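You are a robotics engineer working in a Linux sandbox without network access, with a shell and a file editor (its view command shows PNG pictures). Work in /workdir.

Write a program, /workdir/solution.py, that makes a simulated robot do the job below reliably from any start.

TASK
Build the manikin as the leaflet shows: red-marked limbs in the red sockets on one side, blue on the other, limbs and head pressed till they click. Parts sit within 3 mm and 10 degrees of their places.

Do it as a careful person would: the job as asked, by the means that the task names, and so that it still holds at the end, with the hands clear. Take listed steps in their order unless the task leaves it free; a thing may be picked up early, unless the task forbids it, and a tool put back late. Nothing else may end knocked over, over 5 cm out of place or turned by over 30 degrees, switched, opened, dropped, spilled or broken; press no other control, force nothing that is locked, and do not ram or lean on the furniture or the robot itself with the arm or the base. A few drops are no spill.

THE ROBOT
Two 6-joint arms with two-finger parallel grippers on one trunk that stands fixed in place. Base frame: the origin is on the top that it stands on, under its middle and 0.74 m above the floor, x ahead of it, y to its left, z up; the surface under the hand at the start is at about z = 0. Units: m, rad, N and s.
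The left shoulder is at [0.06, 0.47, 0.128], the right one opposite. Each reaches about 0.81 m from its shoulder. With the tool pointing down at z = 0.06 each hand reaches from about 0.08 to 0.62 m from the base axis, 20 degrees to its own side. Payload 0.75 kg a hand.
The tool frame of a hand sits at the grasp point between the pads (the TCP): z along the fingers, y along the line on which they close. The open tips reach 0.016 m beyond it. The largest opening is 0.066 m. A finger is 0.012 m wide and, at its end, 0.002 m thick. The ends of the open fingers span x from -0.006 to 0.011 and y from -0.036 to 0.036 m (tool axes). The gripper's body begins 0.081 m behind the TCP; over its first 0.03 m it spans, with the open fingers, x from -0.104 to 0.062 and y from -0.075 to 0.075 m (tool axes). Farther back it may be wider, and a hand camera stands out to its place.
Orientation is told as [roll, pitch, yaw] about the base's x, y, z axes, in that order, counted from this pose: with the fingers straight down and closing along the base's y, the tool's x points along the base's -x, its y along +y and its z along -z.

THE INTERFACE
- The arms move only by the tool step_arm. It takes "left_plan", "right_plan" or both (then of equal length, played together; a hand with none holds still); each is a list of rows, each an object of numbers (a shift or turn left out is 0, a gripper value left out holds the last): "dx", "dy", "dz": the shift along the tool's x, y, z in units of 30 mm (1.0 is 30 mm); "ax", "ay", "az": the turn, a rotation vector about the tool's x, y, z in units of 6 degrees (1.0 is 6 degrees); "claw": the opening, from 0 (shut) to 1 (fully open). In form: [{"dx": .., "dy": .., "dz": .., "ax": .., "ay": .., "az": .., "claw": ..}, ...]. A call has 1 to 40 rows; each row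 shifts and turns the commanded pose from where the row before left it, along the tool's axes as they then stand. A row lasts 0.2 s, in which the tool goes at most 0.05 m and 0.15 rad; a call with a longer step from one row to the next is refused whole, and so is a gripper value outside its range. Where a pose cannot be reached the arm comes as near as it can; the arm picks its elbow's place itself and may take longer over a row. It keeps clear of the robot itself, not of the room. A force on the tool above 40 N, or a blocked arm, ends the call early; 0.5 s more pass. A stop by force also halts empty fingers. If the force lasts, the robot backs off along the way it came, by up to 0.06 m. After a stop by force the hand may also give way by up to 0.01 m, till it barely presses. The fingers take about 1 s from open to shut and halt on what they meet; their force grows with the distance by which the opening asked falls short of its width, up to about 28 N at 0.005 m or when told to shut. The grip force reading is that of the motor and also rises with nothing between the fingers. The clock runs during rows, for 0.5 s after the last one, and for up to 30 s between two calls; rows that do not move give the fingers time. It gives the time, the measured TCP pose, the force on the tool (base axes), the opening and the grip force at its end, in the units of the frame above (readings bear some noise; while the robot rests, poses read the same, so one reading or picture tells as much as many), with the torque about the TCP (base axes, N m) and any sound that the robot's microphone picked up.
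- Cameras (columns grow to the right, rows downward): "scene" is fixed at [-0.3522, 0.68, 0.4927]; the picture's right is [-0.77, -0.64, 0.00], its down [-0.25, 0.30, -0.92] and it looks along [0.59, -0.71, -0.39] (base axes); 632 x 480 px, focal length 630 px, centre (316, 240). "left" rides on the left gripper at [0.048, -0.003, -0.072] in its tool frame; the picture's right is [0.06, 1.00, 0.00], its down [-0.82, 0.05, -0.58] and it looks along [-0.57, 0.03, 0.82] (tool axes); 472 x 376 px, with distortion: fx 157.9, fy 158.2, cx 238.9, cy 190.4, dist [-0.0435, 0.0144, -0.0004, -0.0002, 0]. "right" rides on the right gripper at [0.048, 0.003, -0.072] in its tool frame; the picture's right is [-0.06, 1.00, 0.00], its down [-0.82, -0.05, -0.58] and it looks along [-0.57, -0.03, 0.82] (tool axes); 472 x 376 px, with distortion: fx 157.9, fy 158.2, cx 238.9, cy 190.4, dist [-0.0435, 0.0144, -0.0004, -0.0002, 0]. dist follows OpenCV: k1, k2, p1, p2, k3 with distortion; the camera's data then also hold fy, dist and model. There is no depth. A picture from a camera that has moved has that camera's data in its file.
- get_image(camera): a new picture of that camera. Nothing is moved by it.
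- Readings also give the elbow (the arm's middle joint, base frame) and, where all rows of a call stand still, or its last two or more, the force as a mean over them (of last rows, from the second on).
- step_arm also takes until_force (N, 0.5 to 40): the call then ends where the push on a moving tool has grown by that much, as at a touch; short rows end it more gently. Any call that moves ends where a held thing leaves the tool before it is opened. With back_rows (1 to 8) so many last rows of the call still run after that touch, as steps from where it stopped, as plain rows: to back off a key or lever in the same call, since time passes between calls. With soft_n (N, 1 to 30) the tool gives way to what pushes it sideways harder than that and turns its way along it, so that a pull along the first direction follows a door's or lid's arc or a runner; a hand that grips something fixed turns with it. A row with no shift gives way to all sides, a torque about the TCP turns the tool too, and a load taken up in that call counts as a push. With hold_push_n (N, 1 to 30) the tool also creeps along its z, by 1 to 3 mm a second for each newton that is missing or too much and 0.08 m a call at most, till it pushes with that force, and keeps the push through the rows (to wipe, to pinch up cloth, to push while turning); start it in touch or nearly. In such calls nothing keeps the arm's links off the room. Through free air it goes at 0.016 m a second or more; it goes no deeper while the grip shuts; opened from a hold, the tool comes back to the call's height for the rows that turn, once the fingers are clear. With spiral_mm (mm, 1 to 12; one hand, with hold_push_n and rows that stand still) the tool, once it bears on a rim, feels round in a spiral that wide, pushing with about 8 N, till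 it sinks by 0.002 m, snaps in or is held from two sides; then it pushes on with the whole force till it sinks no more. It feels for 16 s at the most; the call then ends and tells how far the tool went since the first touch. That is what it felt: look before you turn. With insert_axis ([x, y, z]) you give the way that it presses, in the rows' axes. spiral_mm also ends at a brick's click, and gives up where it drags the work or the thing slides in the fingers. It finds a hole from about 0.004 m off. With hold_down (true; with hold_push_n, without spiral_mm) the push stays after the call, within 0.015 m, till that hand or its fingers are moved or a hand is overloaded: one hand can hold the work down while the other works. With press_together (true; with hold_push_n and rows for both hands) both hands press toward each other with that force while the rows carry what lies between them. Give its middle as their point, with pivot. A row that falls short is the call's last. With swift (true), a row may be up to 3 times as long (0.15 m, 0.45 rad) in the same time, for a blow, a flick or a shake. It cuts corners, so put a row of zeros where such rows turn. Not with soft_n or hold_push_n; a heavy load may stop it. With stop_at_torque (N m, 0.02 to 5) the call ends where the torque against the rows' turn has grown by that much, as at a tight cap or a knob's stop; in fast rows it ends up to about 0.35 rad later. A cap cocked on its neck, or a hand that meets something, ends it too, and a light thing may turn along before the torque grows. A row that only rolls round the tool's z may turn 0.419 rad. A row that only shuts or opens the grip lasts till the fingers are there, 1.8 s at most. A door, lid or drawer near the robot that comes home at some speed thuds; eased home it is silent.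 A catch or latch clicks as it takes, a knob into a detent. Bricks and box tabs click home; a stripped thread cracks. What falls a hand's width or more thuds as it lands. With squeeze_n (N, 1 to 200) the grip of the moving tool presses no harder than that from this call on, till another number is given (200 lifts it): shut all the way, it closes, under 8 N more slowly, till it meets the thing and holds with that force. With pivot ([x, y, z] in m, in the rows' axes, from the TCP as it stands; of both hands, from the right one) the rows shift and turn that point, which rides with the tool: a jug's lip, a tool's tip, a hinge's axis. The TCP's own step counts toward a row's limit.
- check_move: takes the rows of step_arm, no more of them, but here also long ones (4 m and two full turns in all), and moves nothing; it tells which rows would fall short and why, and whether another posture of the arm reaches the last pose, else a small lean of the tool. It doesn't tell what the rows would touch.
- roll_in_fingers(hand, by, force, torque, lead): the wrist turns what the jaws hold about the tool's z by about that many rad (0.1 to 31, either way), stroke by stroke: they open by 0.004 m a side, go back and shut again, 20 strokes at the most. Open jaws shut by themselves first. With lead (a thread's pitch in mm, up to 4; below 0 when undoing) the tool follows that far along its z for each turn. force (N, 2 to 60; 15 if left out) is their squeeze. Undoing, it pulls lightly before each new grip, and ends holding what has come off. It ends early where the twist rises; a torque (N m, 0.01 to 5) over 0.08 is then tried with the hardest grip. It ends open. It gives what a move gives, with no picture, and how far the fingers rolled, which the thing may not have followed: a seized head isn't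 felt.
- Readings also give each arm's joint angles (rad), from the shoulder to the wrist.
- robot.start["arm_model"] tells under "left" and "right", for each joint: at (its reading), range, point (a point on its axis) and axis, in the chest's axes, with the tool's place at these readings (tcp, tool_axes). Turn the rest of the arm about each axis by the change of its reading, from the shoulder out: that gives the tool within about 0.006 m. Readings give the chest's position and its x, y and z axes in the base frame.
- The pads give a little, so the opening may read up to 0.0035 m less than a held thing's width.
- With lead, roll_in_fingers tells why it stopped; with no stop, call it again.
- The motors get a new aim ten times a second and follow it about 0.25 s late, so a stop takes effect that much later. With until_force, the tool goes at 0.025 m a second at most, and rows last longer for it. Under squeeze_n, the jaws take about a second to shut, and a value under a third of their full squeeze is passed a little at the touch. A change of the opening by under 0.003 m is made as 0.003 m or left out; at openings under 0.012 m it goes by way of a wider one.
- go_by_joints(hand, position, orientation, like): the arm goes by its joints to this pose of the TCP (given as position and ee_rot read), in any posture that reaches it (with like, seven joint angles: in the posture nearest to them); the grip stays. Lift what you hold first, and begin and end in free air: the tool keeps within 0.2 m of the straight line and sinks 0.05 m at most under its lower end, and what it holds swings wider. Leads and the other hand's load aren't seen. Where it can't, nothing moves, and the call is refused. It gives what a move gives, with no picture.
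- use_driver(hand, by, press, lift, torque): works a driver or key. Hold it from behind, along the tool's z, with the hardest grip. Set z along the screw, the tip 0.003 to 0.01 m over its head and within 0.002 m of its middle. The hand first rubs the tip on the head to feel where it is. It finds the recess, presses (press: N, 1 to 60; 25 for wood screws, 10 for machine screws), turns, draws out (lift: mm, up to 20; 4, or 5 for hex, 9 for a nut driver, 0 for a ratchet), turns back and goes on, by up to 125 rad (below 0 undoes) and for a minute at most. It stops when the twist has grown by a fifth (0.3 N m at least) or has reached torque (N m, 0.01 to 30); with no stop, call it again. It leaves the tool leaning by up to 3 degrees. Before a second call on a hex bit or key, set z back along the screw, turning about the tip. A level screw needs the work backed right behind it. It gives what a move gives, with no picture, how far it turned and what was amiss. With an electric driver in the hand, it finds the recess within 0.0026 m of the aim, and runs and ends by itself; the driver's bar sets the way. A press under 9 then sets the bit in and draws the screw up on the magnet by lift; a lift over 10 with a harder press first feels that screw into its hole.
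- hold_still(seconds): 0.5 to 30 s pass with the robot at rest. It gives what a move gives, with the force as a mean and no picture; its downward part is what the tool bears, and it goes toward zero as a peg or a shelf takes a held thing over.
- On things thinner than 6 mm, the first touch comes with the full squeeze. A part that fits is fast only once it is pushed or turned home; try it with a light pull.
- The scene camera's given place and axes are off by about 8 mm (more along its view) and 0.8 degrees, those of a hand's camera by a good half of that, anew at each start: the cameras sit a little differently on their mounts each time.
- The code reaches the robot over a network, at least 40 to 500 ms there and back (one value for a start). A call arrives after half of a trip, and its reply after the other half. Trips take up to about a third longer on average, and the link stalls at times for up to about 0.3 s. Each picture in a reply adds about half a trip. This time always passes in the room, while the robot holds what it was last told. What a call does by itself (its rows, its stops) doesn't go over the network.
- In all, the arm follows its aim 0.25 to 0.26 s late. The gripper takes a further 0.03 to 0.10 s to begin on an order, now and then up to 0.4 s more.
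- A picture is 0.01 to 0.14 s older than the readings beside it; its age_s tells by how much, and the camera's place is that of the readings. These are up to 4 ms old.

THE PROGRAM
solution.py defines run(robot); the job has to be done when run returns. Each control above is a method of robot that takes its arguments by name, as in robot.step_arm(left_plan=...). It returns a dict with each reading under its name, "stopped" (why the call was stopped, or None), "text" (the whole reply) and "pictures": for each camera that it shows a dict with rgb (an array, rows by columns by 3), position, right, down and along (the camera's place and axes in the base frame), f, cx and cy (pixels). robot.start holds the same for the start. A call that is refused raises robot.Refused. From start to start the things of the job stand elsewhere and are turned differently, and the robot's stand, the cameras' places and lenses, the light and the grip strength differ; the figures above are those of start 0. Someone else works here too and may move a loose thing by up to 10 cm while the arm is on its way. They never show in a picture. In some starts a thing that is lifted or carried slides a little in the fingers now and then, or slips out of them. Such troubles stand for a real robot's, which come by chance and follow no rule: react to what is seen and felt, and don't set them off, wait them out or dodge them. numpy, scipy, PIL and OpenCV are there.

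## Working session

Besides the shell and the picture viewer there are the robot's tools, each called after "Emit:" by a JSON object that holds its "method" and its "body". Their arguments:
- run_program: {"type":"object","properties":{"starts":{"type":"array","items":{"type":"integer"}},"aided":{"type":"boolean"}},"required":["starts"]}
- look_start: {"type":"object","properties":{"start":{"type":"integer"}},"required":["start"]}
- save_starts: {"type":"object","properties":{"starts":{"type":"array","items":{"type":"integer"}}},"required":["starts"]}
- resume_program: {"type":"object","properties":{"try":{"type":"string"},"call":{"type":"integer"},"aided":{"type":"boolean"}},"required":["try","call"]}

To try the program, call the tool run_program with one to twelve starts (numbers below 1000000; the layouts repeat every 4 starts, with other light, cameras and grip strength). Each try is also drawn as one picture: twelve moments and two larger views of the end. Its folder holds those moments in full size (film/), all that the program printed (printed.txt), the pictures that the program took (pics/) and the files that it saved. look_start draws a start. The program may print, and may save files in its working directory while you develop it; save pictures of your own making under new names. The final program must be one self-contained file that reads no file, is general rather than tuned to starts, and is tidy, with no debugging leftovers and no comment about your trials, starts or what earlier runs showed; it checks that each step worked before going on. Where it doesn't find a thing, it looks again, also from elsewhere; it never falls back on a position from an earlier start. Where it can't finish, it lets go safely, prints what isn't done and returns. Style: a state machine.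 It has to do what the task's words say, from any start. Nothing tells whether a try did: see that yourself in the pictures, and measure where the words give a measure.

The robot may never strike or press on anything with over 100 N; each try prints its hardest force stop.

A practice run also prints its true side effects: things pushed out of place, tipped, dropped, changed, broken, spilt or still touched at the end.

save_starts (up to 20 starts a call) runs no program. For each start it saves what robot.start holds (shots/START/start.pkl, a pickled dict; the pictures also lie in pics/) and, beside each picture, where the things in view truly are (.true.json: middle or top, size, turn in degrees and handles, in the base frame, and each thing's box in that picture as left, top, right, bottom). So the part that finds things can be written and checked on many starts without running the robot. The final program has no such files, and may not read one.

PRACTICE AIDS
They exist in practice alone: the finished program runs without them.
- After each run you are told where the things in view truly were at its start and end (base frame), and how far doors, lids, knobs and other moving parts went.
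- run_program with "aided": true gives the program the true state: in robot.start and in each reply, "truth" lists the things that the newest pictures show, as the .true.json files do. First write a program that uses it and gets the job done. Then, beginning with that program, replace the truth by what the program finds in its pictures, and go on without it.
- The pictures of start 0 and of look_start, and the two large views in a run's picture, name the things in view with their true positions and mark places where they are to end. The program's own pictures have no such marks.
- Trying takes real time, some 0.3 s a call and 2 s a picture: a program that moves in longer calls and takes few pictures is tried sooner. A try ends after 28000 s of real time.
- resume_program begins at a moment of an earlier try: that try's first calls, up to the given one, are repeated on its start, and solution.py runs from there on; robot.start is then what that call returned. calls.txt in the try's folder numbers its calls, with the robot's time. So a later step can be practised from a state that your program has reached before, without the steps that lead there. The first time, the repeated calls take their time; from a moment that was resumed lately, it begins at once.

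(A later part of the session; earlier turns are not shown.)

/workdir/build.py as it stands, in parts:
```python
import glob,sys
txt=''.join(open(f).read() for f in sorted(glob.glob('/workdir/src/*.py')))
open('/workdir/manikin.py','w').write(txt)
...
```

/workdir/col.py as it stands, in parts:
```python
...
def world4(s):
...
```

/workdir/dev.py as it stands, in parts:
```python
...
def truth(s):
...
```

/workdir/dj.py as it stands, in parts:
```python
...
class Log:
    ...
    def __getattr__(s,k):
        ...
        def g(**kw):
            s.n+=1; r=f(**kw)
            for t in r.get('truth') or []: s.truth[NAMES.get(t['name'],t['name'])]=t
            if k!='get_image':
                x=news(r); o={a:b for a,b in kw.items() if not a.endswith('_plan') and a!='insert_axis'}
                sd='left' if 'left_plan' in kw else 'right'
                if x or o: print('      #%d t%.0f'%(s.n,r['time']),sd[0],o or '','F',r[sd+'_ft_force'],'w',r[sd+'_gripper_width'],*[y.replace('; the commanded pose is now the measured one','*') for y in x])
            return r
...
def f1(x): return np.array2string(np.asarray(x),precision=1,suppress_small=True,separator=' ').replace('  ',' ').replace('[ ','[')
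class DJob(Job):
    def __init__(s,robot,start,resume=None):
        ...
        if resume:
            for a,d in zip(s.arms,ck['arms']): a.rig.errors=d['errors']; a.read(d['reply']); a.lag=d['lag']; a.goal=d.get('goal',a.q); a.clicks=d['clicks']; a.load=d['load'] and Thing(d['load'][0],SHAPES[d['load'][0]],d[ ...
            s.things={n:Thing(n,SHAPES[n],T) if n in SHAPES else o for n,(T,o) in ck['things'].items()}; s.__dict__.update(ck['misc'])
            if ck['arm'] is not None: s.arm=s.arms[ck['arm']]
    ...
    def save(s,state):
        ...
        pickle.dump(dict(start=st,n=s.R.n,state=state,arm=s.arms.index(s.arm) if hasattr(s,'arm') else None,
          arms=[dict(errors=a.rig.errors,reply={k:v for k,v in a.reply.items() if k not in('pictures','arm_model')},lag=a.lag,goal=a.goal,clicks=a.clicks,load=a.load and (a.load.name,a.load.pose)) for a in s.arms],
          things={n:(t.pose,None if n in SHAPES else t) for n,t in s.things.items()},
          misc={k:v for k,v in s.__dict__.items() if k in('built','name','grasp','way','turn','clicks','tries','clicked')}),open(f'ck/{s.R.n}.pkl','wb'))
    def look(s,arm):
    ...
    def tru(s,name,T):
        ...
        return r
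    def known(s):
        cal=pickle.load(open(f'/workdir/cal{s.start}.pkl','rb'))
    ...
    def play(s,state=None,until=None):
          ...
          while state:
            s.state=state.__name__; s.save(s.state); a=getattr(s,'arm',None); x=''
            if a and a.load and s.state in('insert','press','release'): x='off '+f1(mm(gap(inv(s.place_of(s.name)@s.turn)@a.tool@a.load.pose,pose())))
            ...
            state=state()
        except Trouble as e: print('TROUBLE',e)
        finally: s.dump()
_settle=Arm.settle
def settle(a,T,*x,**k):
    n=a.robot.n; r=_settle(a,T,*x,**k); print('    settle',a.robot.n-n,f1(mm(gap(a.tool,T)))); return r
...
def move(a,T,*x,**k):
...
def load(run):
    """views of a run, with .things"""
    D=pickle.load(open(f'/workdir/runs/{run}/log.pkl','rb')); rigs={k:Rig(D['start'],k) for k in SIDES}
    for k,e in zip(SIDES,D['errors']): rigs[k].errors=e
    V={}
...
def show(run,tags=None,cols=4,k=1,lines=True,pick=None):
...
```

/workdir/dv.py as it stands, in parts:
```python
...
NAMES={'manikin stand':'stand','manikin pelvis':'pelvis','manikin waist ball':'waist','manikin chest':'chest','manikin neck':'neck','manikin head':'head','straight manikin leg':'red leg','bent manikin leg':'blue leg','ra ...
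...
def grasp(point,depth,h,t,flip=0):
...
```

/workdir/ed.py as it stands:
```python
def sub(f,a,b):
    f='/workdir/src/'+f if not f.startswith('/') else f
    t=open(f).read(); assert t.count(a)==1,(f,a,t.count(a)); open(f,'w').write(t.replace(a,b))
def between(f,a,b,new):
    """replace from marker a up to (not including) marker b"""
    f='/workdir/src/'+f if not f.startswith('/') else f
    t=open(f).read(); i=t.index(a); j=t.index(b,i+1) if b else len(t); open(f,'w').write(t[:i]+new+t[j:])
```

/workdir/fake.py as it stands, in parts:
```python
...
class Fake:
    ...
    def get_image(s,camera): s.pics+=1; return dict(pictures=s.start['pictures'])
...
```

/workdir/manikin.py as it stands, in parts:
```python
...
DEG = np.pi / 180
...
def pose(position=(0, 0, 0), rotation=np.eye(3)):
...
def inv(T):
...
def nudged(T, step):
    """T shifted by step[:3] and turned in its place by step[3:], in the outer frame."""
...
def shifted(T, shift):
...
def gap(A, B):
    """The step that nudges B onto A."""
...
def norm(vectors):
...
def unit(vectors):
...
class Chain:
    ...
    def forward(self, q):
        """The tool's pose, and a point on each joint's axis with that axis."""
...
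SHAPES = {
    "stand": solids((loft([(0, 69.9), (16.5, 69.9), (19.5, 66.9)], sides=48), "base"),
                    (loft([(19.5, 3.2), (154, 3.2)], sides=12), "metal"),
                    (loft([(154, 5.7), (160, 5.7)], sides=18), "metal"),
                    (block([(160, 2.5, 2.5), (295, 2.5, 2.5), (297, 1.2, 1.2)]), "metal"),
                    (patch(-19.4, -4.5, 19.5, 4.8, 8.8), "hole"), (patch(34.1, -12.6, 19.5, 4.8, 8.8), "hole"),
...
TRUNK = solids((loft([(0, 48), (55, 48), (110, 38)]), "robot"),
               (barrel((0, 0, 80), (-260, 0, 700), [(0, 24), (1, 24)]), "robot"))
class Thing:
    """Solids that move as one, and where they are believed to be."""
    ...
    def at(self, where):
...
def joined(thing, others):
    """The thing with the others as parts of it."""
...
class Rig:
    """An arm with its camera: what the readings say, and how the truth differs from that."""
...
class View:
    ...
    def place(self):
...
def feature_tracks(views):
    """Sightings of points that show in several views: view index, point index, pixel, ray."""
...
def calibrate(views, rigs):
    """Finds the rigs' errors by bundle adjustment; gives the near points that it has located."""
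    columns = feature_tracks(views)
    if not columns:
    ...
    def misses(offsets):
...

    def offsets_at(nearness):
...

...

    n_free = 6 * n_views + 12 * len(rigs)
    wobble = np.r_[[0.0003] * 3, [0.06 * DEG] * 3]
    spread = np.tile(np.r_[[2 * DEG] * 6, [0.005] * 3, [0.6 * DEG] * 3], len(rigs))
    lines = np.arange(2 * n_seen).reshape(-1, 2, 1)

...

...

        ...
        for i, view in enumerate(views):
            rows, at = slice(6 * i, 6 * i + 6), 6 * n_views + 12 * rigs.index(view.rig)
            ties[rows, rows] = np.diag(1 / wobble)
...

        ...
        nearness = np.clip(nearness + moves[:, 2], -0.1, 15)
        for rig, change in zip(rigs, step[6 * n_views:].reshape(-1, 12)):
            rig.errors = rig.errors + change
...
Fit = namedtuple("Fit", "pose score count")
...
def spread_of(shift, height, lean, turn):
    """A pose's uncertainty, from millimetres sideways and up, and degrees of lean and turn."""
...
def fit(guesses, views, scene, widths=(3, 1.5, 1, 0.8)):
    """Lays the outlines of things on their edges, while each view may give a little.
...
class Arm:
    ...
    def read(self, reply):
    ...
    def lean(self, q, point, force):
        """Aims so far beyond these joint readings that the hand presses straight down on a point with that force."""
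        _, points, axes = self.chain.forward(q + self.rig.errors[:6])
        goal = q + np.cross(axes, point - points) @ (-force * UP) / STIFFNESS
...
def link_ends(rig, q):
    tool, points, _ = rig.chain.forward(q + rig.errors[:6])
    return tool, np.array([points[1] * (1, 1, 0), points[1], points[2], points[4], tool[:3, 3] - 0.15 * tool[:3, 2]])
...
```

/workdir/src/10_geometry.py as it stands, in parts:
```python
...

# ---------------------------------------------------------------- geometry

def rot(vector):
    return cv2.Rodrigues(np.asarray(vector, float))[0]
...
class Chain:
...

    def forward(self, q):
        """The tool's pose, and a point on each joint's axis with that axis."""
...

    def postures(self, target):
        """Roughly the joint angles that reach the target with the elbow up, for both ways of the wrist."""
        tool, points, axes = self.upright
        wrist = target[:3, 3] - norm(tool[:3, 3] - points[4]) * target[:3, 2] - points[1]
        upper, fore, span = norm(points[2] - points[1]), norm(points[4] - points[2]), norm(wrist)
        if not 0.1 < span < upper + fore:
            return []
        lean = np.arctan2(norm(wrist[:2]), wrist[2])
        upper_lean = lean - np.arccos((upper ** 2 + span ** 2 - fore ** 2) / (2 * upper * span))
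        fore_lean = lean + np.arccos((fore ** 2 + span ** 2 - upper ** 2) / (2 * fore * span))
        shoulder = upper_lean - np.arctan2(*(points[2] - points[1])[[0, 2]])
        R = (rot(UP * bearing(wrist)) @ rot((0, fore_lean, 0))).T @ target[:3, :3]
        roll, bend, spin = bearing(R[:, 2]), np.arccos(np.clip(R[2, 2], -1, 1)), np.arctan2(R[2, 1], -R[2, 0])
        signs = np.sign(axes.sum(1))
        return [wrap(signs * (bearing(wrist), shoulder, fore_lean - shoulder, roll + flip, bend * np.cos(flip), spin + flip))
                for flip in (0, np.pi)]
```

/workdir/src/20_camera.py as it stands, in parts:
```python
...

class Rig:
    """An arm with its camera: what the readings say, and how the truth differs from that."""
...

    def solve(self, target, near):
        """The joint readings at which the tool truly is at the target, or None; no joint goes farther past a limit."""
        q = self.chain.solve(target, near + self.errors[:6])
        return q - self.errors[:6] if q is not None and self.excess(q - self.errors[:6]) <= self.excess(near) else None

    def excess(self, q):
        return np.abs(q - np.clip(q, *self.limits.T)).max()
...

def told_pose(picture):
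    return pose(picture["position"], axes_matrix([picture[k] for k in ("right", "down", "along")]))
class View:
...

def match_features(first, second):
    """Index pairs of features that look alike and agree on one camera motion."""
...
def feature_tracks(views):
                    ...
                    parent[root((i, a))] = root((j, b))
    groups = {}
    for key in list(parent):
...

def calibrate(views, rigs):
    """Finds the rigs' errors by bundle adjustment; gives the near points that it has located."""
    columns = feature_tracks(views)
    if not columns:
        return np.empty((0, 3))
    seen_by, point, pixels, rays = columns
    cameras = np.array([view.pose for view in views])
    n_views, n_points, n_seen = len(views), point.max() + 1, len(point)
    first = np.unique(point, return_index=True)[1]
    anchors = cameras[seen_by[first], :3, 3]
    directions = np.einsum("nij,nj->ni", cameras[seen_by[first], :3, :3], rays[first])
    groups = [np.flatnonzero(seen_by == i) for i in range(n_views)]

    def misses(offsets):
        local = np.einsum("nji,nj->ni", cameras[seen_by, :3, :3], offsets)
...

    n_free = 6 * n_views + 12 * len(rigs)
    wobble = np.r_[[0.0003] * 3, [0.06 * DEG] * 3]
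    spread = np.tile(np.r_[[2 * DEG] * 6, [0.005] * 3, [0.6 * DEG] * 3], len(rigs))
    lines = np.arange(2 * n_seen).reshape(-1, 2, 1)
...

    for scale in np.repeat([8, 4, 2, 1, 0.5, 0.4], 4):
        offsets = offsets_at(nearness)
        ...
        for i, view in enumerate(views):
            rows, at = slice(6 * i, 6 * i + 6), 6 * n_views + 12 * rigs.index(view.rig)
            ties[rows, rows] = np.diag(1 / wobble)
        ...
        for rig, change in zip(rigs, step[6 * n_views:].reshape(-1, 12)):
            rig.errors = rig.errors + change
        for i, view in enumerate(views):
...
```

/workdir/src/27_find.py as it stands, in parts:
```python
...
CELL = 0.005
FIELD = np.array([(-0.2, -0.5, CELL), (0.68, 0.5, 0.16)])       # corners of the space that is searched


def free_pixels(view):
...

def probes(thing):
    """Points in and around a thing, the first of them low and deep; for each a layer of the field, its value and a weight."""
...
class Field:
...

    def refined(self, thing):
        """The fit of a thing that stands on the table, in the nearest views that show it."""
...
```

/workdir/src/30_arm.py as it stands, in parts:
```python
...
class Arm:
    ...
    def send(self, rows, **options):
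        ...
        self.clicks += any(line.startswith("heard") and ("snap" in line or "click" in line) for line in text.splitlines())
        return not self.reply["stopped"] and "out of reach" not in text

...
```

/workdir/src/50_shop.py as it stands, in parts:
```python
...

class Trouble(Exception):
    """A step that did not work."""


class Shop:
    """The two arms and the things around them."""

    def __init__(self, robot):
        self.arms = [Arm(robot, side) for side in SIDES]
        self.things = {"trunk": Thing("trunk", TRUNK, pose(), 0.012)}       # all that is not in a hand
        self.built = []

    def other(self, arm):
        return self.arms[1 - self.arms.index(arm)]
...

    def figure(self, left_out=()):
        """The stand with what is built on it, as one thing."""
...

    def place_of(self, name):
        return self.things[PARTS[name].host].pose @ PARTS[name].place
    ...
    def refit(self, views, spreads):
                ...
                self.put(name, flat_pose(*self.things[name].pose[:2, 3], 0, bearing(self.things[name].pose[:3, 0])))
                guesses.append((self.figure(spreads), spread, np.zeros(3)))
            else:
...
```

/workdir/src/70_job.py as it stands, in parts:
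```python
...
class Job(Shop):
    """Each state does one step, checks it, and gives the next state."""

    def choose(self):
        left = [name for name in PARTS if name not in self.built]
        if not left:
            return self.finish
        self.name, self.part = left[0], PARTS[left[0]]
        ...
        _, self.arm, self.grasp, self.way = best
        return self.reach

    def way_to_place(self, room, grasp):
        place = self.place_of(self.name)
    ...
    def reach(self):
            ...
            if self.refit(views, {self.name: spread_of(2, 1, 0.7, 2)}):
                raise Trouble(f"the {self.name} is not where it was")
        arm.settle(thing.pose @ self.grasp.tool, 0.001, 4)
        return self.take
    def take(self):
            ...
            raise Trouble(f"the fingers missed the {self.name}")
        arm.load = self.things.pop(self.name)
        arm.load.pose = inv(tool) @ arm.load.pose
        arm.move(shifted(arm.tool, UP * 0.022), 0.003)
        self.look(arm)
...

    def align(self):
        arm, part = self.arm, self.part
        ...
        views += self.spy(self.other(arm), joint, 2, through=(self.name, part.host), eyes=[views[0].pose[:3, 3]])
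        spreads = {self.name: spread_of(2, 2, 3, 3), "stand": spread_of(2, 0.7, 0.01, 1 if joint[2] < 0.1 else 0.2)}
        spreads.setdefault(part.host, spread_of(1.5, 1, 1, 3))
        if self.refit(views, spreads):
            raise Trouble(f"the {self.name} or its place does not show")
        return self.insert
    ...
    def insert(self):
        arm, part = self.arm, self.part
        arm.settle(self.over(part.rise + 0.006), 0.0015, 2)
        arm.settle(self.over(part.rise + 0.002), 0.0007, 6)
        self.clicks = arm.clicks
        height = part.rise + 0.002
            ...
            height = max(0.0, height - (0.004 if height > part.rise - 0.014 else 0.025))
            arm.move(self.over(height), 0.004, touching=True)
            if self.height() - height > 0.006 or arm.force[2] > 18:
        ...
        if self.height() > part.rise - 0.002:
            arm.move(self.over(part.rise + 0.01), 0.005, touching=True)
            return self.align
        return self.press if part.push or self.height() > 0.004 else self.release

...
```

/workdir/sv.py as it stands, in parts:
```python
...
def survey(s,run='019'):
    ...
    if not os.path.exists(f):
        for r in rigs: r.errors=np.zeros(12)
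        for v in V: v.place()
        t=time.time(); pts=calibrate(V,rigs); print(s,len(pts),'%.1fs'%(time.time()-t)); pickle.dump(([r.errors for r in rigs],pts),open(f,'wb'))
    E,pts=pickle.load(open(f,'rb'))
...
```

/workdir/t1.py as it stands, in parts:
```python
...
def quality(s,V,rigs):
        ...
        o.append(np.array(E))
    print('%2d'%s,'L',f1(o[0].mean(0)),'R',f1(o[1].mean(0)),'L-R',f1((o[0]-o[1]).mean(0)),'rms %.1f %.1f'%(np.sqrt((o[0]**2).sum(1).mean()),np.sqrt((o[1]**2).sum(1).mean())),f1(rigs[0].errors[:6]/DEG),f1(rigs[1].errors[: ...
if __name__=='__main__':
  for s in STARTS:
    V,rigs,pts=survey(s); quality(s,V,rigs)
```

```bash
cd /workdir; export OMP_NUM_THREADS=1; cat > t2.py <<'E'
from t1 import *
import manikin as M, inspect
src=inspect.getsource(M.calibrate).replace('12 * len','NE * len').replace('12 * rigs','NE * rigs').replace('at + 12','at + NE').replace('(-1, 12)','(-1, NE)')
src=src.replace('np.r_[[2 * DEG] * 6, [0.005] * 3, [0.6 * DEG] * 3]','SPREAD').replace('columns = feature_tracks(views)','columns = TRACKS')
src=src.replace('    sure = ','    global INFO; INFO=(int((norm(misses(offsets_at(nearness))) < 1).sum()),float(slack@slack),float(np.minimum(norm(miss)**2,1).sum()/.16),np.sqrt(np.diag(np.linalg.inv(H)))[6*n_views:])\n    sure = ')
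exec(src,M.__dict__)
def tool(r,q):
    e=r.errors; T,p,a=r.chain.forward(q); lev=np.cross(a,T[:3,3]-.12*T[:3,2]-p)[:,2]
    dq=e[:6].copy(); dq[1:5]+=e[18:22]*lev[1:5]/(.3,.3,.1,.1); dq+=e[24:30]*np.sin(q-(0,0,1.5,0,1.5,0))
    T,p,a=r.chain.forward(q+dq); T=shifted(T,e[22]*unit(p[2]-p[1])+e[23]*unit(p[4]-p[2]))
    return nudged(pose(r.chain.points[1]),e[12:18])@pose(-r.chain.points[1])@T
def mount(r): return nudged(r.told_mount,r.errors[6:12])
def cj(r,q):
    T=r.tool(q)@r.mount(); J=[]
    for i in range(len(r.errors)):
        r.errors[i]+=1e-6; J.append(gap(r.tool(q)@r.mount(),T)*1e6) if M.SPREAD[i]>1e-6 else J.append(np.zeros(6)); r.errors[i]-=1e-6
    return np.array(J).T
def model(base=0,flex=0,links=0,gear=0):
    return np.r_[[2*DEG]*6,[.005]*3,[.6*DEG]*3,np.array([.004]*3+[.4*DEG]*2+[0])*base,[flex*DEG]*4,[links*.002]*2,[gear*.5*DEG]*6]+1e-9
if __name__=='__main__':
  D={s:survey(s) for s in map(int,sys.argv[1:])}
  Rig.tool=tool; Rig.mount=mount; Rig.camera_jacobian=cj; M.NE=30
  for s,(V,rigs,pts) in D.items():
    E=[np.r_[r.errors,np.zeros(18)] for r in rigs]
    for r,e in zip(rigs,E): r.errors=e.copy()
    M.TRACKS=feature_tracks(V)
    for kw in({},dict(base=1),dict(flex=1),dict(links=1),dict(gear=1),dict(base=1,flex=1,links=1,gear=1)):
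        M.SPREAD=model(**kw)
        for r,e in zip(rigs,E): r.errors=e.copy()
        for v in V: v.place()
        M.calibrate(V,rigs); k=M.SPREAD[12:]>1e-6; u=np.r_[[1e3]*3,[1/DEG]*7,[1e3]*2,[1/DEG]*6]
        print(list(kw),'n %d ties %.0f px %.0f'%M.INFO[:3],*([f1((r.errors[12:]*u)[k]) for r in rigs] if len(kw)==1 else [])); quality(s,V,rigs)
E
(python t2.py 7 > /tmp/a.txt & python t2.py 1 > /tmp/b.txt; wait); cut -c1-130 /tmp/a.txt /tmp/b.txt
```

```text
[] n 961 ties 29 px 1489
 7 L [-4.  0.1 0.3] R [-4.1 -1.  3. ] L-R [0.1 1.2 -2.7] rms 4.3 5.4 [1.4 -0.1 0.1 -2.9 -0.1 0.5] [0.9 0.5 -0.3 -3.6 2.2 1.1]
['base'] n 964 ties 9 px 1436 [-0.1 -2.7 0.5 0.2 0.3] [0.1 2.7 -0.5 -0.3 -0.3]
 7 L [-3.5 -1.1 1.2] R [-2.9 -0.4 2.1] L-R [-0.6 -0.7 -0.9] rms 4.1 4.0 [1.2 -0.6 0.4 -2.9 -0.2 0.4] [0.8 0.1 -0.1 -3.6 2.2 1.2]
['flex'] n 964 ties 22 px 1470 [0. -0.3 -0.4 -0.2] [0.2 0. -0.1 -0.1]
 7 L [-3.4 -0. -1.3] R [-3.7 -0.8 1.6] L-R [0.3 0.7 -2.9] rms 3.9 4.3 [1.3 -0.1 -0.3 -2.9 -0.1 0.5] [0.9 0.8 -0.4 -3.6 2.2 1.1]
['links'] n 964 ties 20 px 1458 [0.7 2.7] [1.9 2.2]
 7 L [-2.8 -0.  1.2] R [-3.2 0.1 3.8] L-R [0.4 -0.1 -2.5] rms 3.3 5.1 [1.2 -0.5 0.5 -2.9 -0.1 0.5] [0.9 0.2 -0.1 -3.6 2.2 1.1]
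['gear'] n 967 ties 16 px 1460 [-0.1 0.2 0.3 -0.2 0.1 0.2] [0.1 0.1 0.3 -0.  0.  0. ]
 7 L [-3.9 0. -0.9] R [-4.2 -0.6 1.6] L-R [0.3 0.7 -2.5] rms 4.3 4.7 [1.2 0.1 0. -2.8 -0.1 0.4] [0.9 0.5 -0.4 -3.6 2.3 1.1]
['base', 'flex', 'links', 'gear'] n 962 ties 5 px 1425
 7 L [-3.5 -1.6 1.5] R [-2.9 -0.8 2.4] L-R [-0.6 -0.8 -0.9] rms 4.3 4.1 [1.2 -0.8 0.3 -2.8 -0.2 0.4] [0.7 0. -0.2 -3.6 2.3 1.2]
[] n 939 ties 46 px 1166
 1 L [-0.2 -1.7 2.3] R [-0.3 -1.4 1. ] L-R [0.1 -0.2 1.3] rms 3.5 2.7 [-1.6 0.2 0.1 2.7 1.2 0.3] [1.4 -0.1 -0.4 -2.4 -0.7 -2.2]
['base'] n 945 ties 5 px 1102 [0.7 0.6 0.5 -0.1 -0.4] [-0.7 -0.6 -0.5 -0.  0.4]
 1 L [-0.6 -1.1 1.2] R [-0.7 -1.5 2.1] L-R [0.1 0.4 -0.9] rms 2.1 3.1 [-1.4 0.4 -0.  2.7 1.3 0.3] [1.3 -0.3 -0.4 -2.4 -0.7 -2.2]
['flex'] n 943 ties 6 px 1117 [-0.1 -0.3 0.5 0.6] [0.1 -0.1 -0.3 -0.2]
 1 L [-0.7 -1.2 3.3] R [-0.3 -1.1 0.8] L-R [-0.5 -0.1 2.6] rms 4.0 2.2 [-1.6 0.1 -0.  2.7 1.2 0.3] [1.3 -0. -0.7 -2.4 -0.7 -2.2]
['links'] n 940 ties 29 px 1162 [2.3 -0.3] [-1.7 -0.7]
 1 L [-0.6 -2.7 2.5] R [0.2 -2.6 0.9] L-R [-0.8 -0.1 1.6] rms 4.1 3.3 [-1.6 0.4 -0.1 2.7 1.2 0.2] [1.3 -0.1 -0.4 -2.4 -0.7 -2.2]
['gear'] n 943 ties 9 px 1113 [-0.1 0.1 0.  0.3 0.2 -0. ] [0.1 0.1 0.1 -0.3 -0.1 0. ]
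 1 L [-0.6 -1.7 2.6] R [-0.2 -1.5 0.7] L-R [-0.4 -0.2 1.9] rms 3.5 2.4 [-1.5 0.3 0.1 2.7 1.1 0.2] [1.2 -0.1 -0.5 -2.4 -0.6 -2.2]
['base', 'flex', 'links', 'gear'] n 947 ties 3 px 1098
 1 L [-0.9 -1.4 1.6] R [-0.9 -1.6 1.9] L-R [0.1 0.3 -0.3] rms 2.6 3.1 [-1.4 0.2 -0.1 2.7 1.3 0.3] [1.2 -0.2 -0.5 -2.4 -0.7 -2.2]
```

```bash
cd /workdir; export OMP_NUM_THREADS=1; python - <<'E'
from ed import *
between('20_camera.py','class Rig:','    def solve(self, target, near)','''# How far a rig may be from what is told: each joint's zero, the camera on its mount, and the arm's foot on the table.
RIG_SPREAD = np.r_[[2 * DEG] * 6, [0.005] * 3, [0.6 * DEG] * 3, [0.002] * 3, [0.25 * DEG] * 3]


class Rig:
    """An arm with its camera: what the readings say, and how the truth differs from that."""

    def __init__(self, start, side):
        self.side = side
        self.chain = Chain(start, side)
        self.told_mount = inv(self.chain.tool) @ told_pose(start["pictures"][side])
        self.limits = self.chain.limits + (0.06, -0.06)
        self.limits[2, 0] = 0.55        # the elbow stays bent
        self.cast = np.zeros(2)         # the tint of the light and the camera
        self.correct(np.zeros_like(RIG_SPREAD))

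    def correct(self, errors):
        self.errors = errors
        self.mount = nudged(self.told_mount, errors[6:12])
        self.true = self.chain.changed(errors[:6], nudged(pose(self.chain.points[1]), errors[12:]) @ pose(-self.chain.points[1]))

    def tool(self, q):
        return self.true.forward(q)[0]

''')
between('20_camera.py','        q = self.chain.solve(target, near + ','    def excess','''        q = self.true.solve(target, near)
        return q if q is not None and self.excess(q) <= self.excess(near) else None

''')
between('20_camera.py','    def postures(self, target):','def told_pose','''    def postures(self, target):
        return [q for q in (q - self.errors[:6] for q in self.chain.postures(target)) if not self.excess(q)]

    def camera_jacobian(self, q):
        """How the camera's pose changes with the errors."""
        T, points, axes = self.true.forward(q)
        eye, R = (T @ self.mount)[:3, 3], T[:3, :3]
        J = np.zeros((6, len(self.errors)))
        J[:3, :6], J[3:, :6] = np.cross(axes, eye - points).T, axes.T
        J[:3, 6:9], J[3:, 9:12] = R, R
        J[:, 12:], J[:3, 15:] = np.eye(6), np.cross(np.eye(3), eye - self.chain.points[1]).T
        return J


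''')
sub('10_geometry.py','''    def forward(self, q):''','''    def changed(self, zeros, motion):
        """The chain with these angles added to all readings, and moved as a whole."""
        chain = copy(self)
        chain.at, chain.tool = self.at - zeros, motion @ self.tool
        chain.axes, chain.points = self.axes @ motion[:3, :3].T, apply(motion, self.points)
        return chain

    def forward(self, q):''')
between('20_camera.py','def match_features','    groups = {}','''def match_features(first, second, baseline, slack):
    """Index pairs of features that look alike and whose rays, given in the base frame, miss each other by less than an angle."""
    (rays, looks), (other_rays, other_looks) = first, second
    planes = unit(np.cross(baseline, rays))
    meeting = (np.abs(planes @ other_rays.T) < slack) & (other_rays @ baseline < (rays @ baseline)[:, None] + slack)
    likeness = np.where(meeting, looks @ other_looks.T, 0.7)
    best = likeness.argmax(1)
    top = -np.partition(-likeness, 1, axis=1)[:, :2]
    mutual = likeness.argmax(0)[best] == np.arange(len(best))
    i = np.flatnonzero(mutual & (1 - top[:, 0] < 0.5 * (1 - top[:, 1])))
    return zip(i, best[i])


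def feature_tracks(views, features, slack):
    """Sightings of points that show in several views: view index, point index, pixel, ray."""
    parent = {}

    def root(key):
        while parent.setdefault(key, key) != key:
            key = parent[key]
        return key

    turned = [(rays @ view.pose[:3, :3].T, looks) for view, (_, rays, looks) in zip(views, features)]
    for i, view in enumerate(views):
        for j, other in enumerate(views[:i]):
            if view.pose[:3, 2] @ other.pose[:3, 2] > 0.2:
                for a, b in match_features(turned[i], turned[j], unit((other.pose - view.pose)[:3, 3]), slack):
                    parent[root((i, a))] = root((j, b))
''')
between('20_camera.py','def calibrate(','    cameras = np.array','''def calibrate(views, rigs):
    """Finds the rigs' errors from features that show in several views; gives the number of sightings that fit."""
    found = [(view, features) for view, features in zip(views, map(find_features, views)) if features]
    views, features, count = [view for view, _ in found], [features for _, features in found], 0
    for slack, scales in ((0.2, (16, 8, 4, 2, 1, 0.5)), (0.015, (1, 0.5, 0.4))):
        sightings = feature_tracks(views, features, slack)
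        count = adjust(views, rigs, sightings, scales) if sightings else 0
    return count


def adjust(views, rigs, sightings, scales):
    """Bundle adjustment, forgiving misses of ever fewer pixels."""
    seen_by, point, pixels, rays = sightings
''')
t=open('src/20_camera.py').read()
t=t.replace('12 * len(rigs)','size * len(rigs)').replace('    n_free = ','    size = len(RIG_SPREAD)\n    n_free = ').replace('np.r_[[2 * DEG] * 6, [0.005] * 3, [0.6 * DEG] * 3], len','RIG_SPREAD, len')
t=t.replace('np.repeat([8, 4, 2, 1, 0.5, 0.4], 4)','np.repeat(scales, 4)').replace('12 * rigs.index','size * rigs.index').replace('at + 12','at + size').replace('(-1, 12)','(-1, size)').replace('rig.errors = rig.errors + change','rig.correct(rig.errors + change)')
t=t[:t.index('    sure = ')]+'    return int((norm(misses(offsets_at(nearness))) < 1).sum())\n'
open('src/20_camera.py','w').write(t)
import glob
for f in glob.glob('src/*.py')+['dv.py','dj.py']:
    t=open(f).read().replace('.mount()','.mount').replace('rig.chain.forward(q + rig.errors[:6])','rig.true.forward(q)').replace('self.chain.forward(q + self.rig.errors[:6])','self.rig.true.forward(q)')
    t=t.replace("a.rig.errors=d['errors']","a.rig.correct(np.r_[d['errors'],np.zeros(6)][:18]); a.rig.cast=d.get('cast',np.zeros(2))").replace("rigs[k].errors=e","rigs[k].correct(np.r_[e,np.zeros(6)][:18])").replace("dict(errors=a.rig.errors,","dict(errors=a.rig.errors,cast=a.rig.cast,")
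    open(f,'w').write(t)
t=open('sv.py').read().replace('r.errors=np.zeros(12)','r.correct(np.zeros(18))').replace('r.errors=e','r.correct(e)').replace('len(pts)','pts'); open('sv.py','w').write(t[:t.index('if __name__')])
E
python build.py; grep -n "errors\[:6\]" src/*.py | cut -c1-120; rm runs/019_*/cal.pkl; sed -i 's/for s in STARTS:/for s in STARTS[int(sys.argv[1])::2]:/; s/,f1(rigs\[0\].errors\[:6\]\/DEG),f1(rigs\[1\].errors\[:6\]\/DEG))/,*[f1(mm(r.errors[12:])[:5]) for r in rigs])/' t1.py; (python t1.py 0 > /tmp/a.txt & python t1.py 1 > /tmp/b.txt; wait); cat /tmp/a.txt /tmp/b.txt
```

```text
src/20_camera.py:24:        self.true = self.chain.changed(errors[:6], nudged(pose(self.chain.points[1]), errors[12:]) @
src/20_camera.py:38:        return [q for q in (q - self.errors[:6] for q in self.chain.postures(target)) if not self.ex
2 1676 4.1s
 2 L [-1.7 0.8 0.6] R [-1.6 0.7 1.1] L-R [-0.1 0. -0.5] rms 2.2 2.4 [-0.  1.5 -0.6 0.  0.1] [0. -1.5 0.6 0.1 -0.1]
0 1311 3.3s
 0 L [0.3 0.1 0.5] R [0.7 0.5 1.2] L-R [-0.4 -0.4 -0.6] rms 0.9 1.7 [-0.  0.5 -0.6 -0.  0.1] [0. -0.5 0.6 0.2 -0.1]
15 1472 4.3s
15 L [-3. -0.6 1.5] R [-3.1 0.3 1.4] L-R [0.1 -0.9 0. ] rms 3.5 3.6 [-0. -2.5 0.  0.2 0.3] [0.  2.5 -0. -0.2 -0.3]
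7 1452 3.5s
 7 L [-3.3 -1.1 0.6] R [-3.5 -0.7 3. ] L-R [0.1 -0.4 -2.3] rms 3.8 4.8 [-0. -2.3 0.1 0.2 0.2] [0.  2.3 -0.1 -0.2 -0.2]
10 1818 4.4s
10 L [-0.6 0.7 0.6] R [-0.5 0.5 1.1] L-R [-0.2 0.2 -0.5] rms 1.7 1.8 [-0.  1. -0.6 0.  0.1] [0. -1.  0.6 0.1 -0.1]
6 1326 3.9s
 6 L [-1.2 0.8 0.4] R [-0.3 0.4 1.6] L-R [-0.9 0.3 -1.2] rms 1.8 2.0 [-0.  1.6 -0.7 -0.  0.1] [0. -1.6 0.7 0.2 -0.1]
1 1448 3.7s
 1 L [-0.9 -1.4 1.8] R [0.2 -1.4 1.3] L-R [-1.1 -0.  0.5] rms 2.8 2.5 [0.2 0.1 0.8 -0.1 -0.3] [-0.2 -0.1 -0.8 -0.1 0.3]
12 1425 4.1s
12 L [1.2 0. -0.3] R [1.9 0.1 1.5] L-R [-0.7 -0. -1.8] rms 1.6 2.7 [-0.  0.6 -0.7 0.1 0. ] [0. -0.6 0.7 0.1 -0. ]
9 1404 3.9s
 9 L [0.1 -0.6 1.4] R [0.4 -0.7 0.6] L-R [-0.3 0.2 0.8] rms 2.0 1.8 [0.2 0.5 0.7 -0.1 -0.4] [-0.2 -0.5 -0.7 -0.1 0.4]
11 1403 3.8s
11 L [-3. -1.7 1.6] R [-2.6 -0.6 1.7] L-R [-0.4 -1.1 -0.1] rms 4.0 3.4 [-0. -2.9 -0.1 0.2 0.2] [0.  2.9 0.1 -0.2 -0.2]
```

```bash
cd /workdir; export OMP_NUM_THREADS=1; python - <<'E'
from ed import *
sub('20_camera.py','''        self.true = self.chain.changed(errors[:6], nudged(pose(self.chain.points[1]), errors[12:]) @ pose(-self.chain.points[1]))
''','''        self.motion = nudged(pose(self.chain.points[1]), errors[12:]) @ pose(-self.chain.points[1])
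        self.true = self.chain.changed(errors[:6], self.motion)
''')
sub('20_camera.py','self.chain.postures(target)) if','self.chain.postures(inv(self.motion) @ target)) if')
sub('10_geometry.py','''

# ---------------------------------------------------------------- geometry''','''

class Trouble(Exception):
    """A step that did not work."""


# ---------------------------------------------------------------- geometry''')
between('50_shop.py','class Trouble','class Shop','')
sub('30_arm.py','''        return not self.reply["stopped"]''','''        if self.load and self.opening < 0.006:
            lost, self.load, self.goal = self.load, None, self.q
            raise Trouble(f"the {lost.name} has slipped out of the fingers")
        return not self.reply["stopped"]''')
between('27_find.py','    def refined(self, thing):',None,'''    def views_of(self, thing):
        """The nearest views that show a thing."""
        middle = apply(thing.pose, [thing.middle])
        views = [view for view in self.views
                 if view.contains(middle, 15)[0] and unhidden(view.pose[:3, 3], middle, view.fingers + self.scene)[0]]
        return sorted(views, key=lambda view: norm(view.pose[:3, 3] - middle[0]))[:8]

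    def find(self, thing):
        """The best fit of a thing that rests on the table as it is posed, but anywhere."""
        best = Fit(thing.pose, 0.0, 0)
        for _, where in islice(self.guesses(thing, np.array(YAWS.get(thing.name, range(0, 360, 8))) * DEG), 4):
            views = self.views_of(thing.at(where))
            found = fit([(thing.at(where), spread_of(3, 0.7, 0.01, 5), thing.middle)], views, [], (2, 1, 0.8))[0]
            found = found._replace(score=found.score + 0.2 * marks_merit(thing.at(found.pose), views))
            best = max(best, found, key=lambda fit: fit.score)
        return best
''')
sub('27_find.py','def probes(thing):','''def marks_merit(thing, views):
    """From -1 to 1, how much more the coloured marks of a thing show their own colour than the other."""
    merits = [sign * np.subtract(*agreement(views, apply(thing.pose, [0.7 * solid.vertices + 0.3 * solid.middle]))[0, :, 1:].T).mean()
              for solid in thing.solids for sign, colour in ((1, "red"), (-1, "blue")) if solid.material == colour]
    return np.mean(merits) if merits else 0.0


def probes(thing):''')
sub('27_find.py','''# corners of the space that is searched
''','''# corners of the space that is searched
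YAWS = {"leaflet": range(-140, -39, 2), "pelvis": range(-180, 0, 8), "waist": [0], "head": [0], "neck": [0]}
''')
between('50_shop.py','    def figure(','    def place_of','''    def borne(self, name):
        """The names of the parts that stand on a thing."""
        return self.built if name == "stand" else [limb for limb in self.stowed if PARTS[limb].holder == name]

    def laden(self, name, left_out=()):
        """A thing together with what it bears."""
        return joined(self.things[name], [self.things[part] for part in self.borne(name) if part not in left_out])

    def put(self, name, where):
        """Notes a thing's pose; what it bears goes with it."""
        change = where @ inv(self.things[name].pose)
        for part in self.borne(name):
            self.things[part].pose = change @ self.things[part].pose
        self.things[name].pose = where

    def locate(self, views):
        """Finds anew all that stands on the table; gives the names of what doesn't show."""
        field, missing = Field(views), []
        for name in ("leaflet", "stand", "red holder", "blue holder", "chest", "pelvis", "waist", "head", "neck"):
            if name not in self.built:
                self.put(name, pose())
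                found = self.fits[name] = field.find(self.laden(name))
                self.put(name, found.pose)
                if found.score > 0.25:
                    field.claim(self.laden(name))
                else:
                    missing.append(name)
        return missing

''')
sub('50_shop.py','self.figure(spreads)','self.laden(name, spreads)')
between('50_shop.py','        self.things = {"trunk"','    def other(','''        self.things = {name: Thing(name, shape, pose(-UP), 0.012 if name == "leaflet" else 0.004) for name, shape in SHAPES.items()}
        self.things["trunk"] = Thing("trunk", TRUNK, pose(), 0.012)
        self.built, self.stowed, self.fits = [], list(STOWED), {}
        for name, where in STOWED.items():
            self.things[name].pose = self.things[PARTS[name].holder].pose @ where

''')
sub('40_grasp.py','PLAY = ','''STOWED = {"red leg": pose((0.045, 0, 0.02)), "blue leg": pose((-0.045, 0, 0.02), rot((0, -0.04, 0))),       # in their holders
          "red arm": pose((-0.04, 0, 0.105), rot((0, -0.02, 0))), "blue arm": pose((0.04, 0, 0.105), rot((0, 0.02, 0)))}
PLAY = ''')
sub('70_job.py','    def choose(self):','''    def survey(self):
        for arm in self.arms:
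            self.rise(arm)
        views, rigs = self.tour(), [arm.rig for arm in self.arms]
        if not self.calibrated:
            self.calibrated = calibrate(views, rigs) > 400
            if not self.calibrated:
                raise Trouble("the pictures have too little in common to calibrate the arms")
        for rig in rigs:
            rig.cast = measure_cast([view for view in views if view.rig is rig])
        missing = self.locate(views)
        if missing:
            raise Trouble(f"not found: {', '.join(missing)}")
        return self.choose

    def choose(self):''')
sub('70_job.py','''gives the next state."""
''','''gives the next state."""

    def __init__(self, robot):
        super().__init__(robot)
        self.calibrated = False
''')
sub('70_job.py','''        return self.reach

''','''        self.tries = 0
        return self.reach

''')
sub('70_job.py','''                raise Trouble(f"the {self.name} is not where it was")
''','''                arm.move(thing.pose @ self.grasp.tool @ BACK, 0.012)
                return self.survey
''')
sub('70_job.py','''        arm.load = self.things.pop(self.name)
''','''        arm.load = self.things.pop(self.name)
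        self.stowed = [name for name in self.stowed if name != self.name]
''')
between('70_job.py','        arm.settle(self.over(part.rise + 0.006)','        self.clicks = arm','''        self.tries += 1
        if self.tries > 12:
            raise Trouble(f"the {self.name} does not go in")
        arm.settle(self.over(part.rise + 0.006), 0.0015, 2)
        for _ in range(2):
            arm.settle(self.over(part.rise + 0.003), 0.0008, 4)
            if self.refit([self.look(each) for each in self.arms], self.joint_spreads(0.5)):
                return self.align
            if norm(gap(self.over(0), arm.tool)[:2]) < 0.0008:
                break
        offset = (self.tries > 2) * 0.0012 * np.array([np.cos(2.4 * self.tries), np.sin(2.4 * self.tries), 0])
        arm.settle(shifted(self.over(part.rise + 0.002), offset), 0.0007, 6)
''')
sub('70_job.py','arm.move(self.over(height), 0.004, touching=True)','arm.move(shifted(self.over(height), offset * (height > part.rise - 0.008)), 0.004, touching=True)')
sub('70_job.py','''            arm.move(self.over(part.rise + 0.01), 0.005, touching=True)
            return self.align
''','''            arm.move(self.over(part.rise + 0.008), 0.005, touching=True)
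            return self.insert if self.tries % 3 else self.align
''')
between('70_job.py','        spreads = {self.name: spread_of(2, 2, 3, 3), "stand"','            raise Trouble(f"the {self.name} or its','''        if self.refit(views, self.joint_spreads(1)):
''')
sub('70_job.py','    def align(self):','''    def joint_spreads(self, scale):
        spreads = {self.name: spread_of(2, 2, 3, 3), "stand": spread_of(2, 0.7, 0.01, 0.2 if "pelvis" in self.built else 1)}
        spreads.setdefault(self.part.host, spread_of(1.5, 1, 1, 3))
        return {name: scale * spread for name, spread in spreads.items()}

    def align(self):''')
sub('/workdir/dj.py',"'tries','clicked')","'tries','stowed','calibrated')")
sub('/workdir/dj.py',"s.things={n:Thing(n,SHAPES[n],T) if n in SHAPES else o for","s.things={n:s.things[n].at(T) for")
sub('/workdir/dj.py',"(t.pose,None if n in SHAPES else t)","(t.pose,None)")
sub('/workdir/dj.py',"            for t in r.get('truth') or []: s.truth[NAMES.get(t['name'],t['name'])]=t","""            for t in r.get('truth') or []:
                n=NAMES.get(t['name'],t['name'])
                if n=='limb holder': n='red holder' if t['centre'][1]>.03 else 'blue holder'
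                o=s.truth.get(n); s.truth[n]=t
                if o and n!=getattr(s,'busy',None) and (norm(np.subtract(o['centre'],t['centre']))>.004 or abs(o['tilt']-t['tilt'])>6): print('!!MOVED #%d'%s.n,n,o['centre'],o['yaw'],o['tilt'],'->',t['centre'],t['yaw'],t['tilt'])""")
sub('/workdir/dj.py',"            s.state=state.__name__;","            s.R.busy=next((x.load.name for x in s.arms if x.load),None) or (s.name if state.__name__ in('take','check','push') else None)\n            s.state=state.__name__;")
sub('/workdir/dj.py',"    def known(s):","""    def locate(s,views):
        r=super().locate(views)
        for n,f in s.fits.items(): print('   found',n,'%.2f'%f.score,s.tru(n,f.pose))
        return r
    def known(s):""")
sub('/workdir/dj.py',"except Trouble as e: print('TROUBLE',e)","""except Trouble as e:
            print('TROUBLE',e)
            for a in s.arms: s.look(a)
            s.R.get_image(camera='scene'); print('  truth',s.R.truth.get(getattr(s,'name','')))""")
sub('/workdir/dj.py',"'errors=[a.rig.errors for a in s.arms])".strip("'"),"errors=[a.rig.errors for a in s.arms],casts=[a.rig.cast for a in s.arms])")
sub('/workdir/dj.py',"    V={}\n","    for k,c in zip(SIDES,D.get('casts',[])): rigs[k].cast=c\n    V={}\n")
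E
python build.py; cat > tf.py <<'E'
from sv import *
from col import world4
for s in STARTS[int(sys.argv[1])::2]:
    V,rigs,pts=survey(s); W=world4(s)
    for r in rigs: r.cast=measure_cast([v for v in V if v.rig is r])
    class R: start=pickle.load(open(f'shots/{s}/start.pkl','rb'))
    j=Job(R); t=time.time(); m=j.locate(V)
    print(s,m,'%.0fs'%(time.time()-t),*['%s %.2f %.0f/%.0f|'%(n[:3],f.score,norm(gap(f.pose,W[n].pose)[:3])*1e3,0 if YAWS.get(n)==[0] else norm(gap(f.pose,W[n].pose)[3:])/DEG) for n,f in j.fits.items()])
E
(python tf.py 0 > /tmp/a.txt & python tf.py 1 > /tmp/b.txt; wait); cat /tmp/a.txt /tmp/b.txt
cat > solution.py <<'E'
import sys; sys.path.insert(0,'/workdir')
from dj import *
def run(robot):
    DJob(robot,None).play('survey')
E
```

```text
2 [] 16s lea 0.47 2/0| sta 0.47 2/0| red 0.49 2/0| blu 0.45 3/0| che 0.41 2/0| pel 0.68 2/1| wai 0.69 2/0| hea 0.67 2/0| nec 0.58 2/0|
0 [] 15s lea 0.54 2/0| sta 0.54 1/0| red 0.54 2/0| blu 0.43 1/1| che 0.46 1/0| pel 0.62 0/1| wai 0.63 0/0| hea 0.53 1/0| nec 0.52 1/0|
15 [] 14s lea 0.41 3/0| sta 0.44 3/0| red 0.40 3/0| blu 0.41 5/0| che 0.29 2/0| pel 0.62 4/2| wai 0.62 3/0| hea 0.56 5/0| nec 0.47 3/0|
7 [] 14s lea 0.47 4/0| sta 0.46 3/0| red 0.49 3/1| blu 0.35 5/0| che 0.39 2/0| pel 0.64 4/1| wai 0.67 3/0| hea 0.56 5/0| nec 0.49 3/0|
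10 [] 15s lea 0.39 2/0| sta 0.43 1/0| red 0.44 2/0| blu 0.35 2/0| che 0.36 1/0| pel 0.60 2/1| wai 0.60 1/0| hea 0.55 1/0| nec 0.49 1/0|
6 [] 16s lea 0.51 2/0| sta 0.46 1/0| red 0.54 2/0| blu 0.38 2/0| che 0.44 1/0| pel 0.65 2/1| wai 0.69 1/0| hea 0.64 2/0| nec 0.57 1/0|
1 [] 15s lea 0.48 2/1| sta 0.45 1/1| red 0.43 3/0| blu 0.43 2/0| che 0.38 3/0| pel 0.65 1/1| wai 0.66 2/0| hea 0.67 2/0| nec 0.53 1/0|
12 [] 13s lea 0.46 3/0| sta 0.49 2/0| red 0.47 3/1| blu 0.35 1/0| che 0.39 2/1| pel 0.52 1/0| wai 0.56 1/0| hea 0.47 2/0| nec 0.46 1/0|
9 [] 15s lea 0.50 4/1| sta 0.47 1/0| red 0.45 3/0| blu 0.47 3/0| che 0.41 2/0| pel 0.69 1/0| wai 0.69 1/0| hea 0.70 2/0| nec 0.55 1/0|
11 [] 16s lea 0.47 4/0| sta 0.48 3/0| red 0.50 3/1| blu 0.41 4/0| che 0.39 2/0| pel 0.66 4/2| wai 0.73 3/0| hea 0.50 4/0| nec 0.52 3/0|
```

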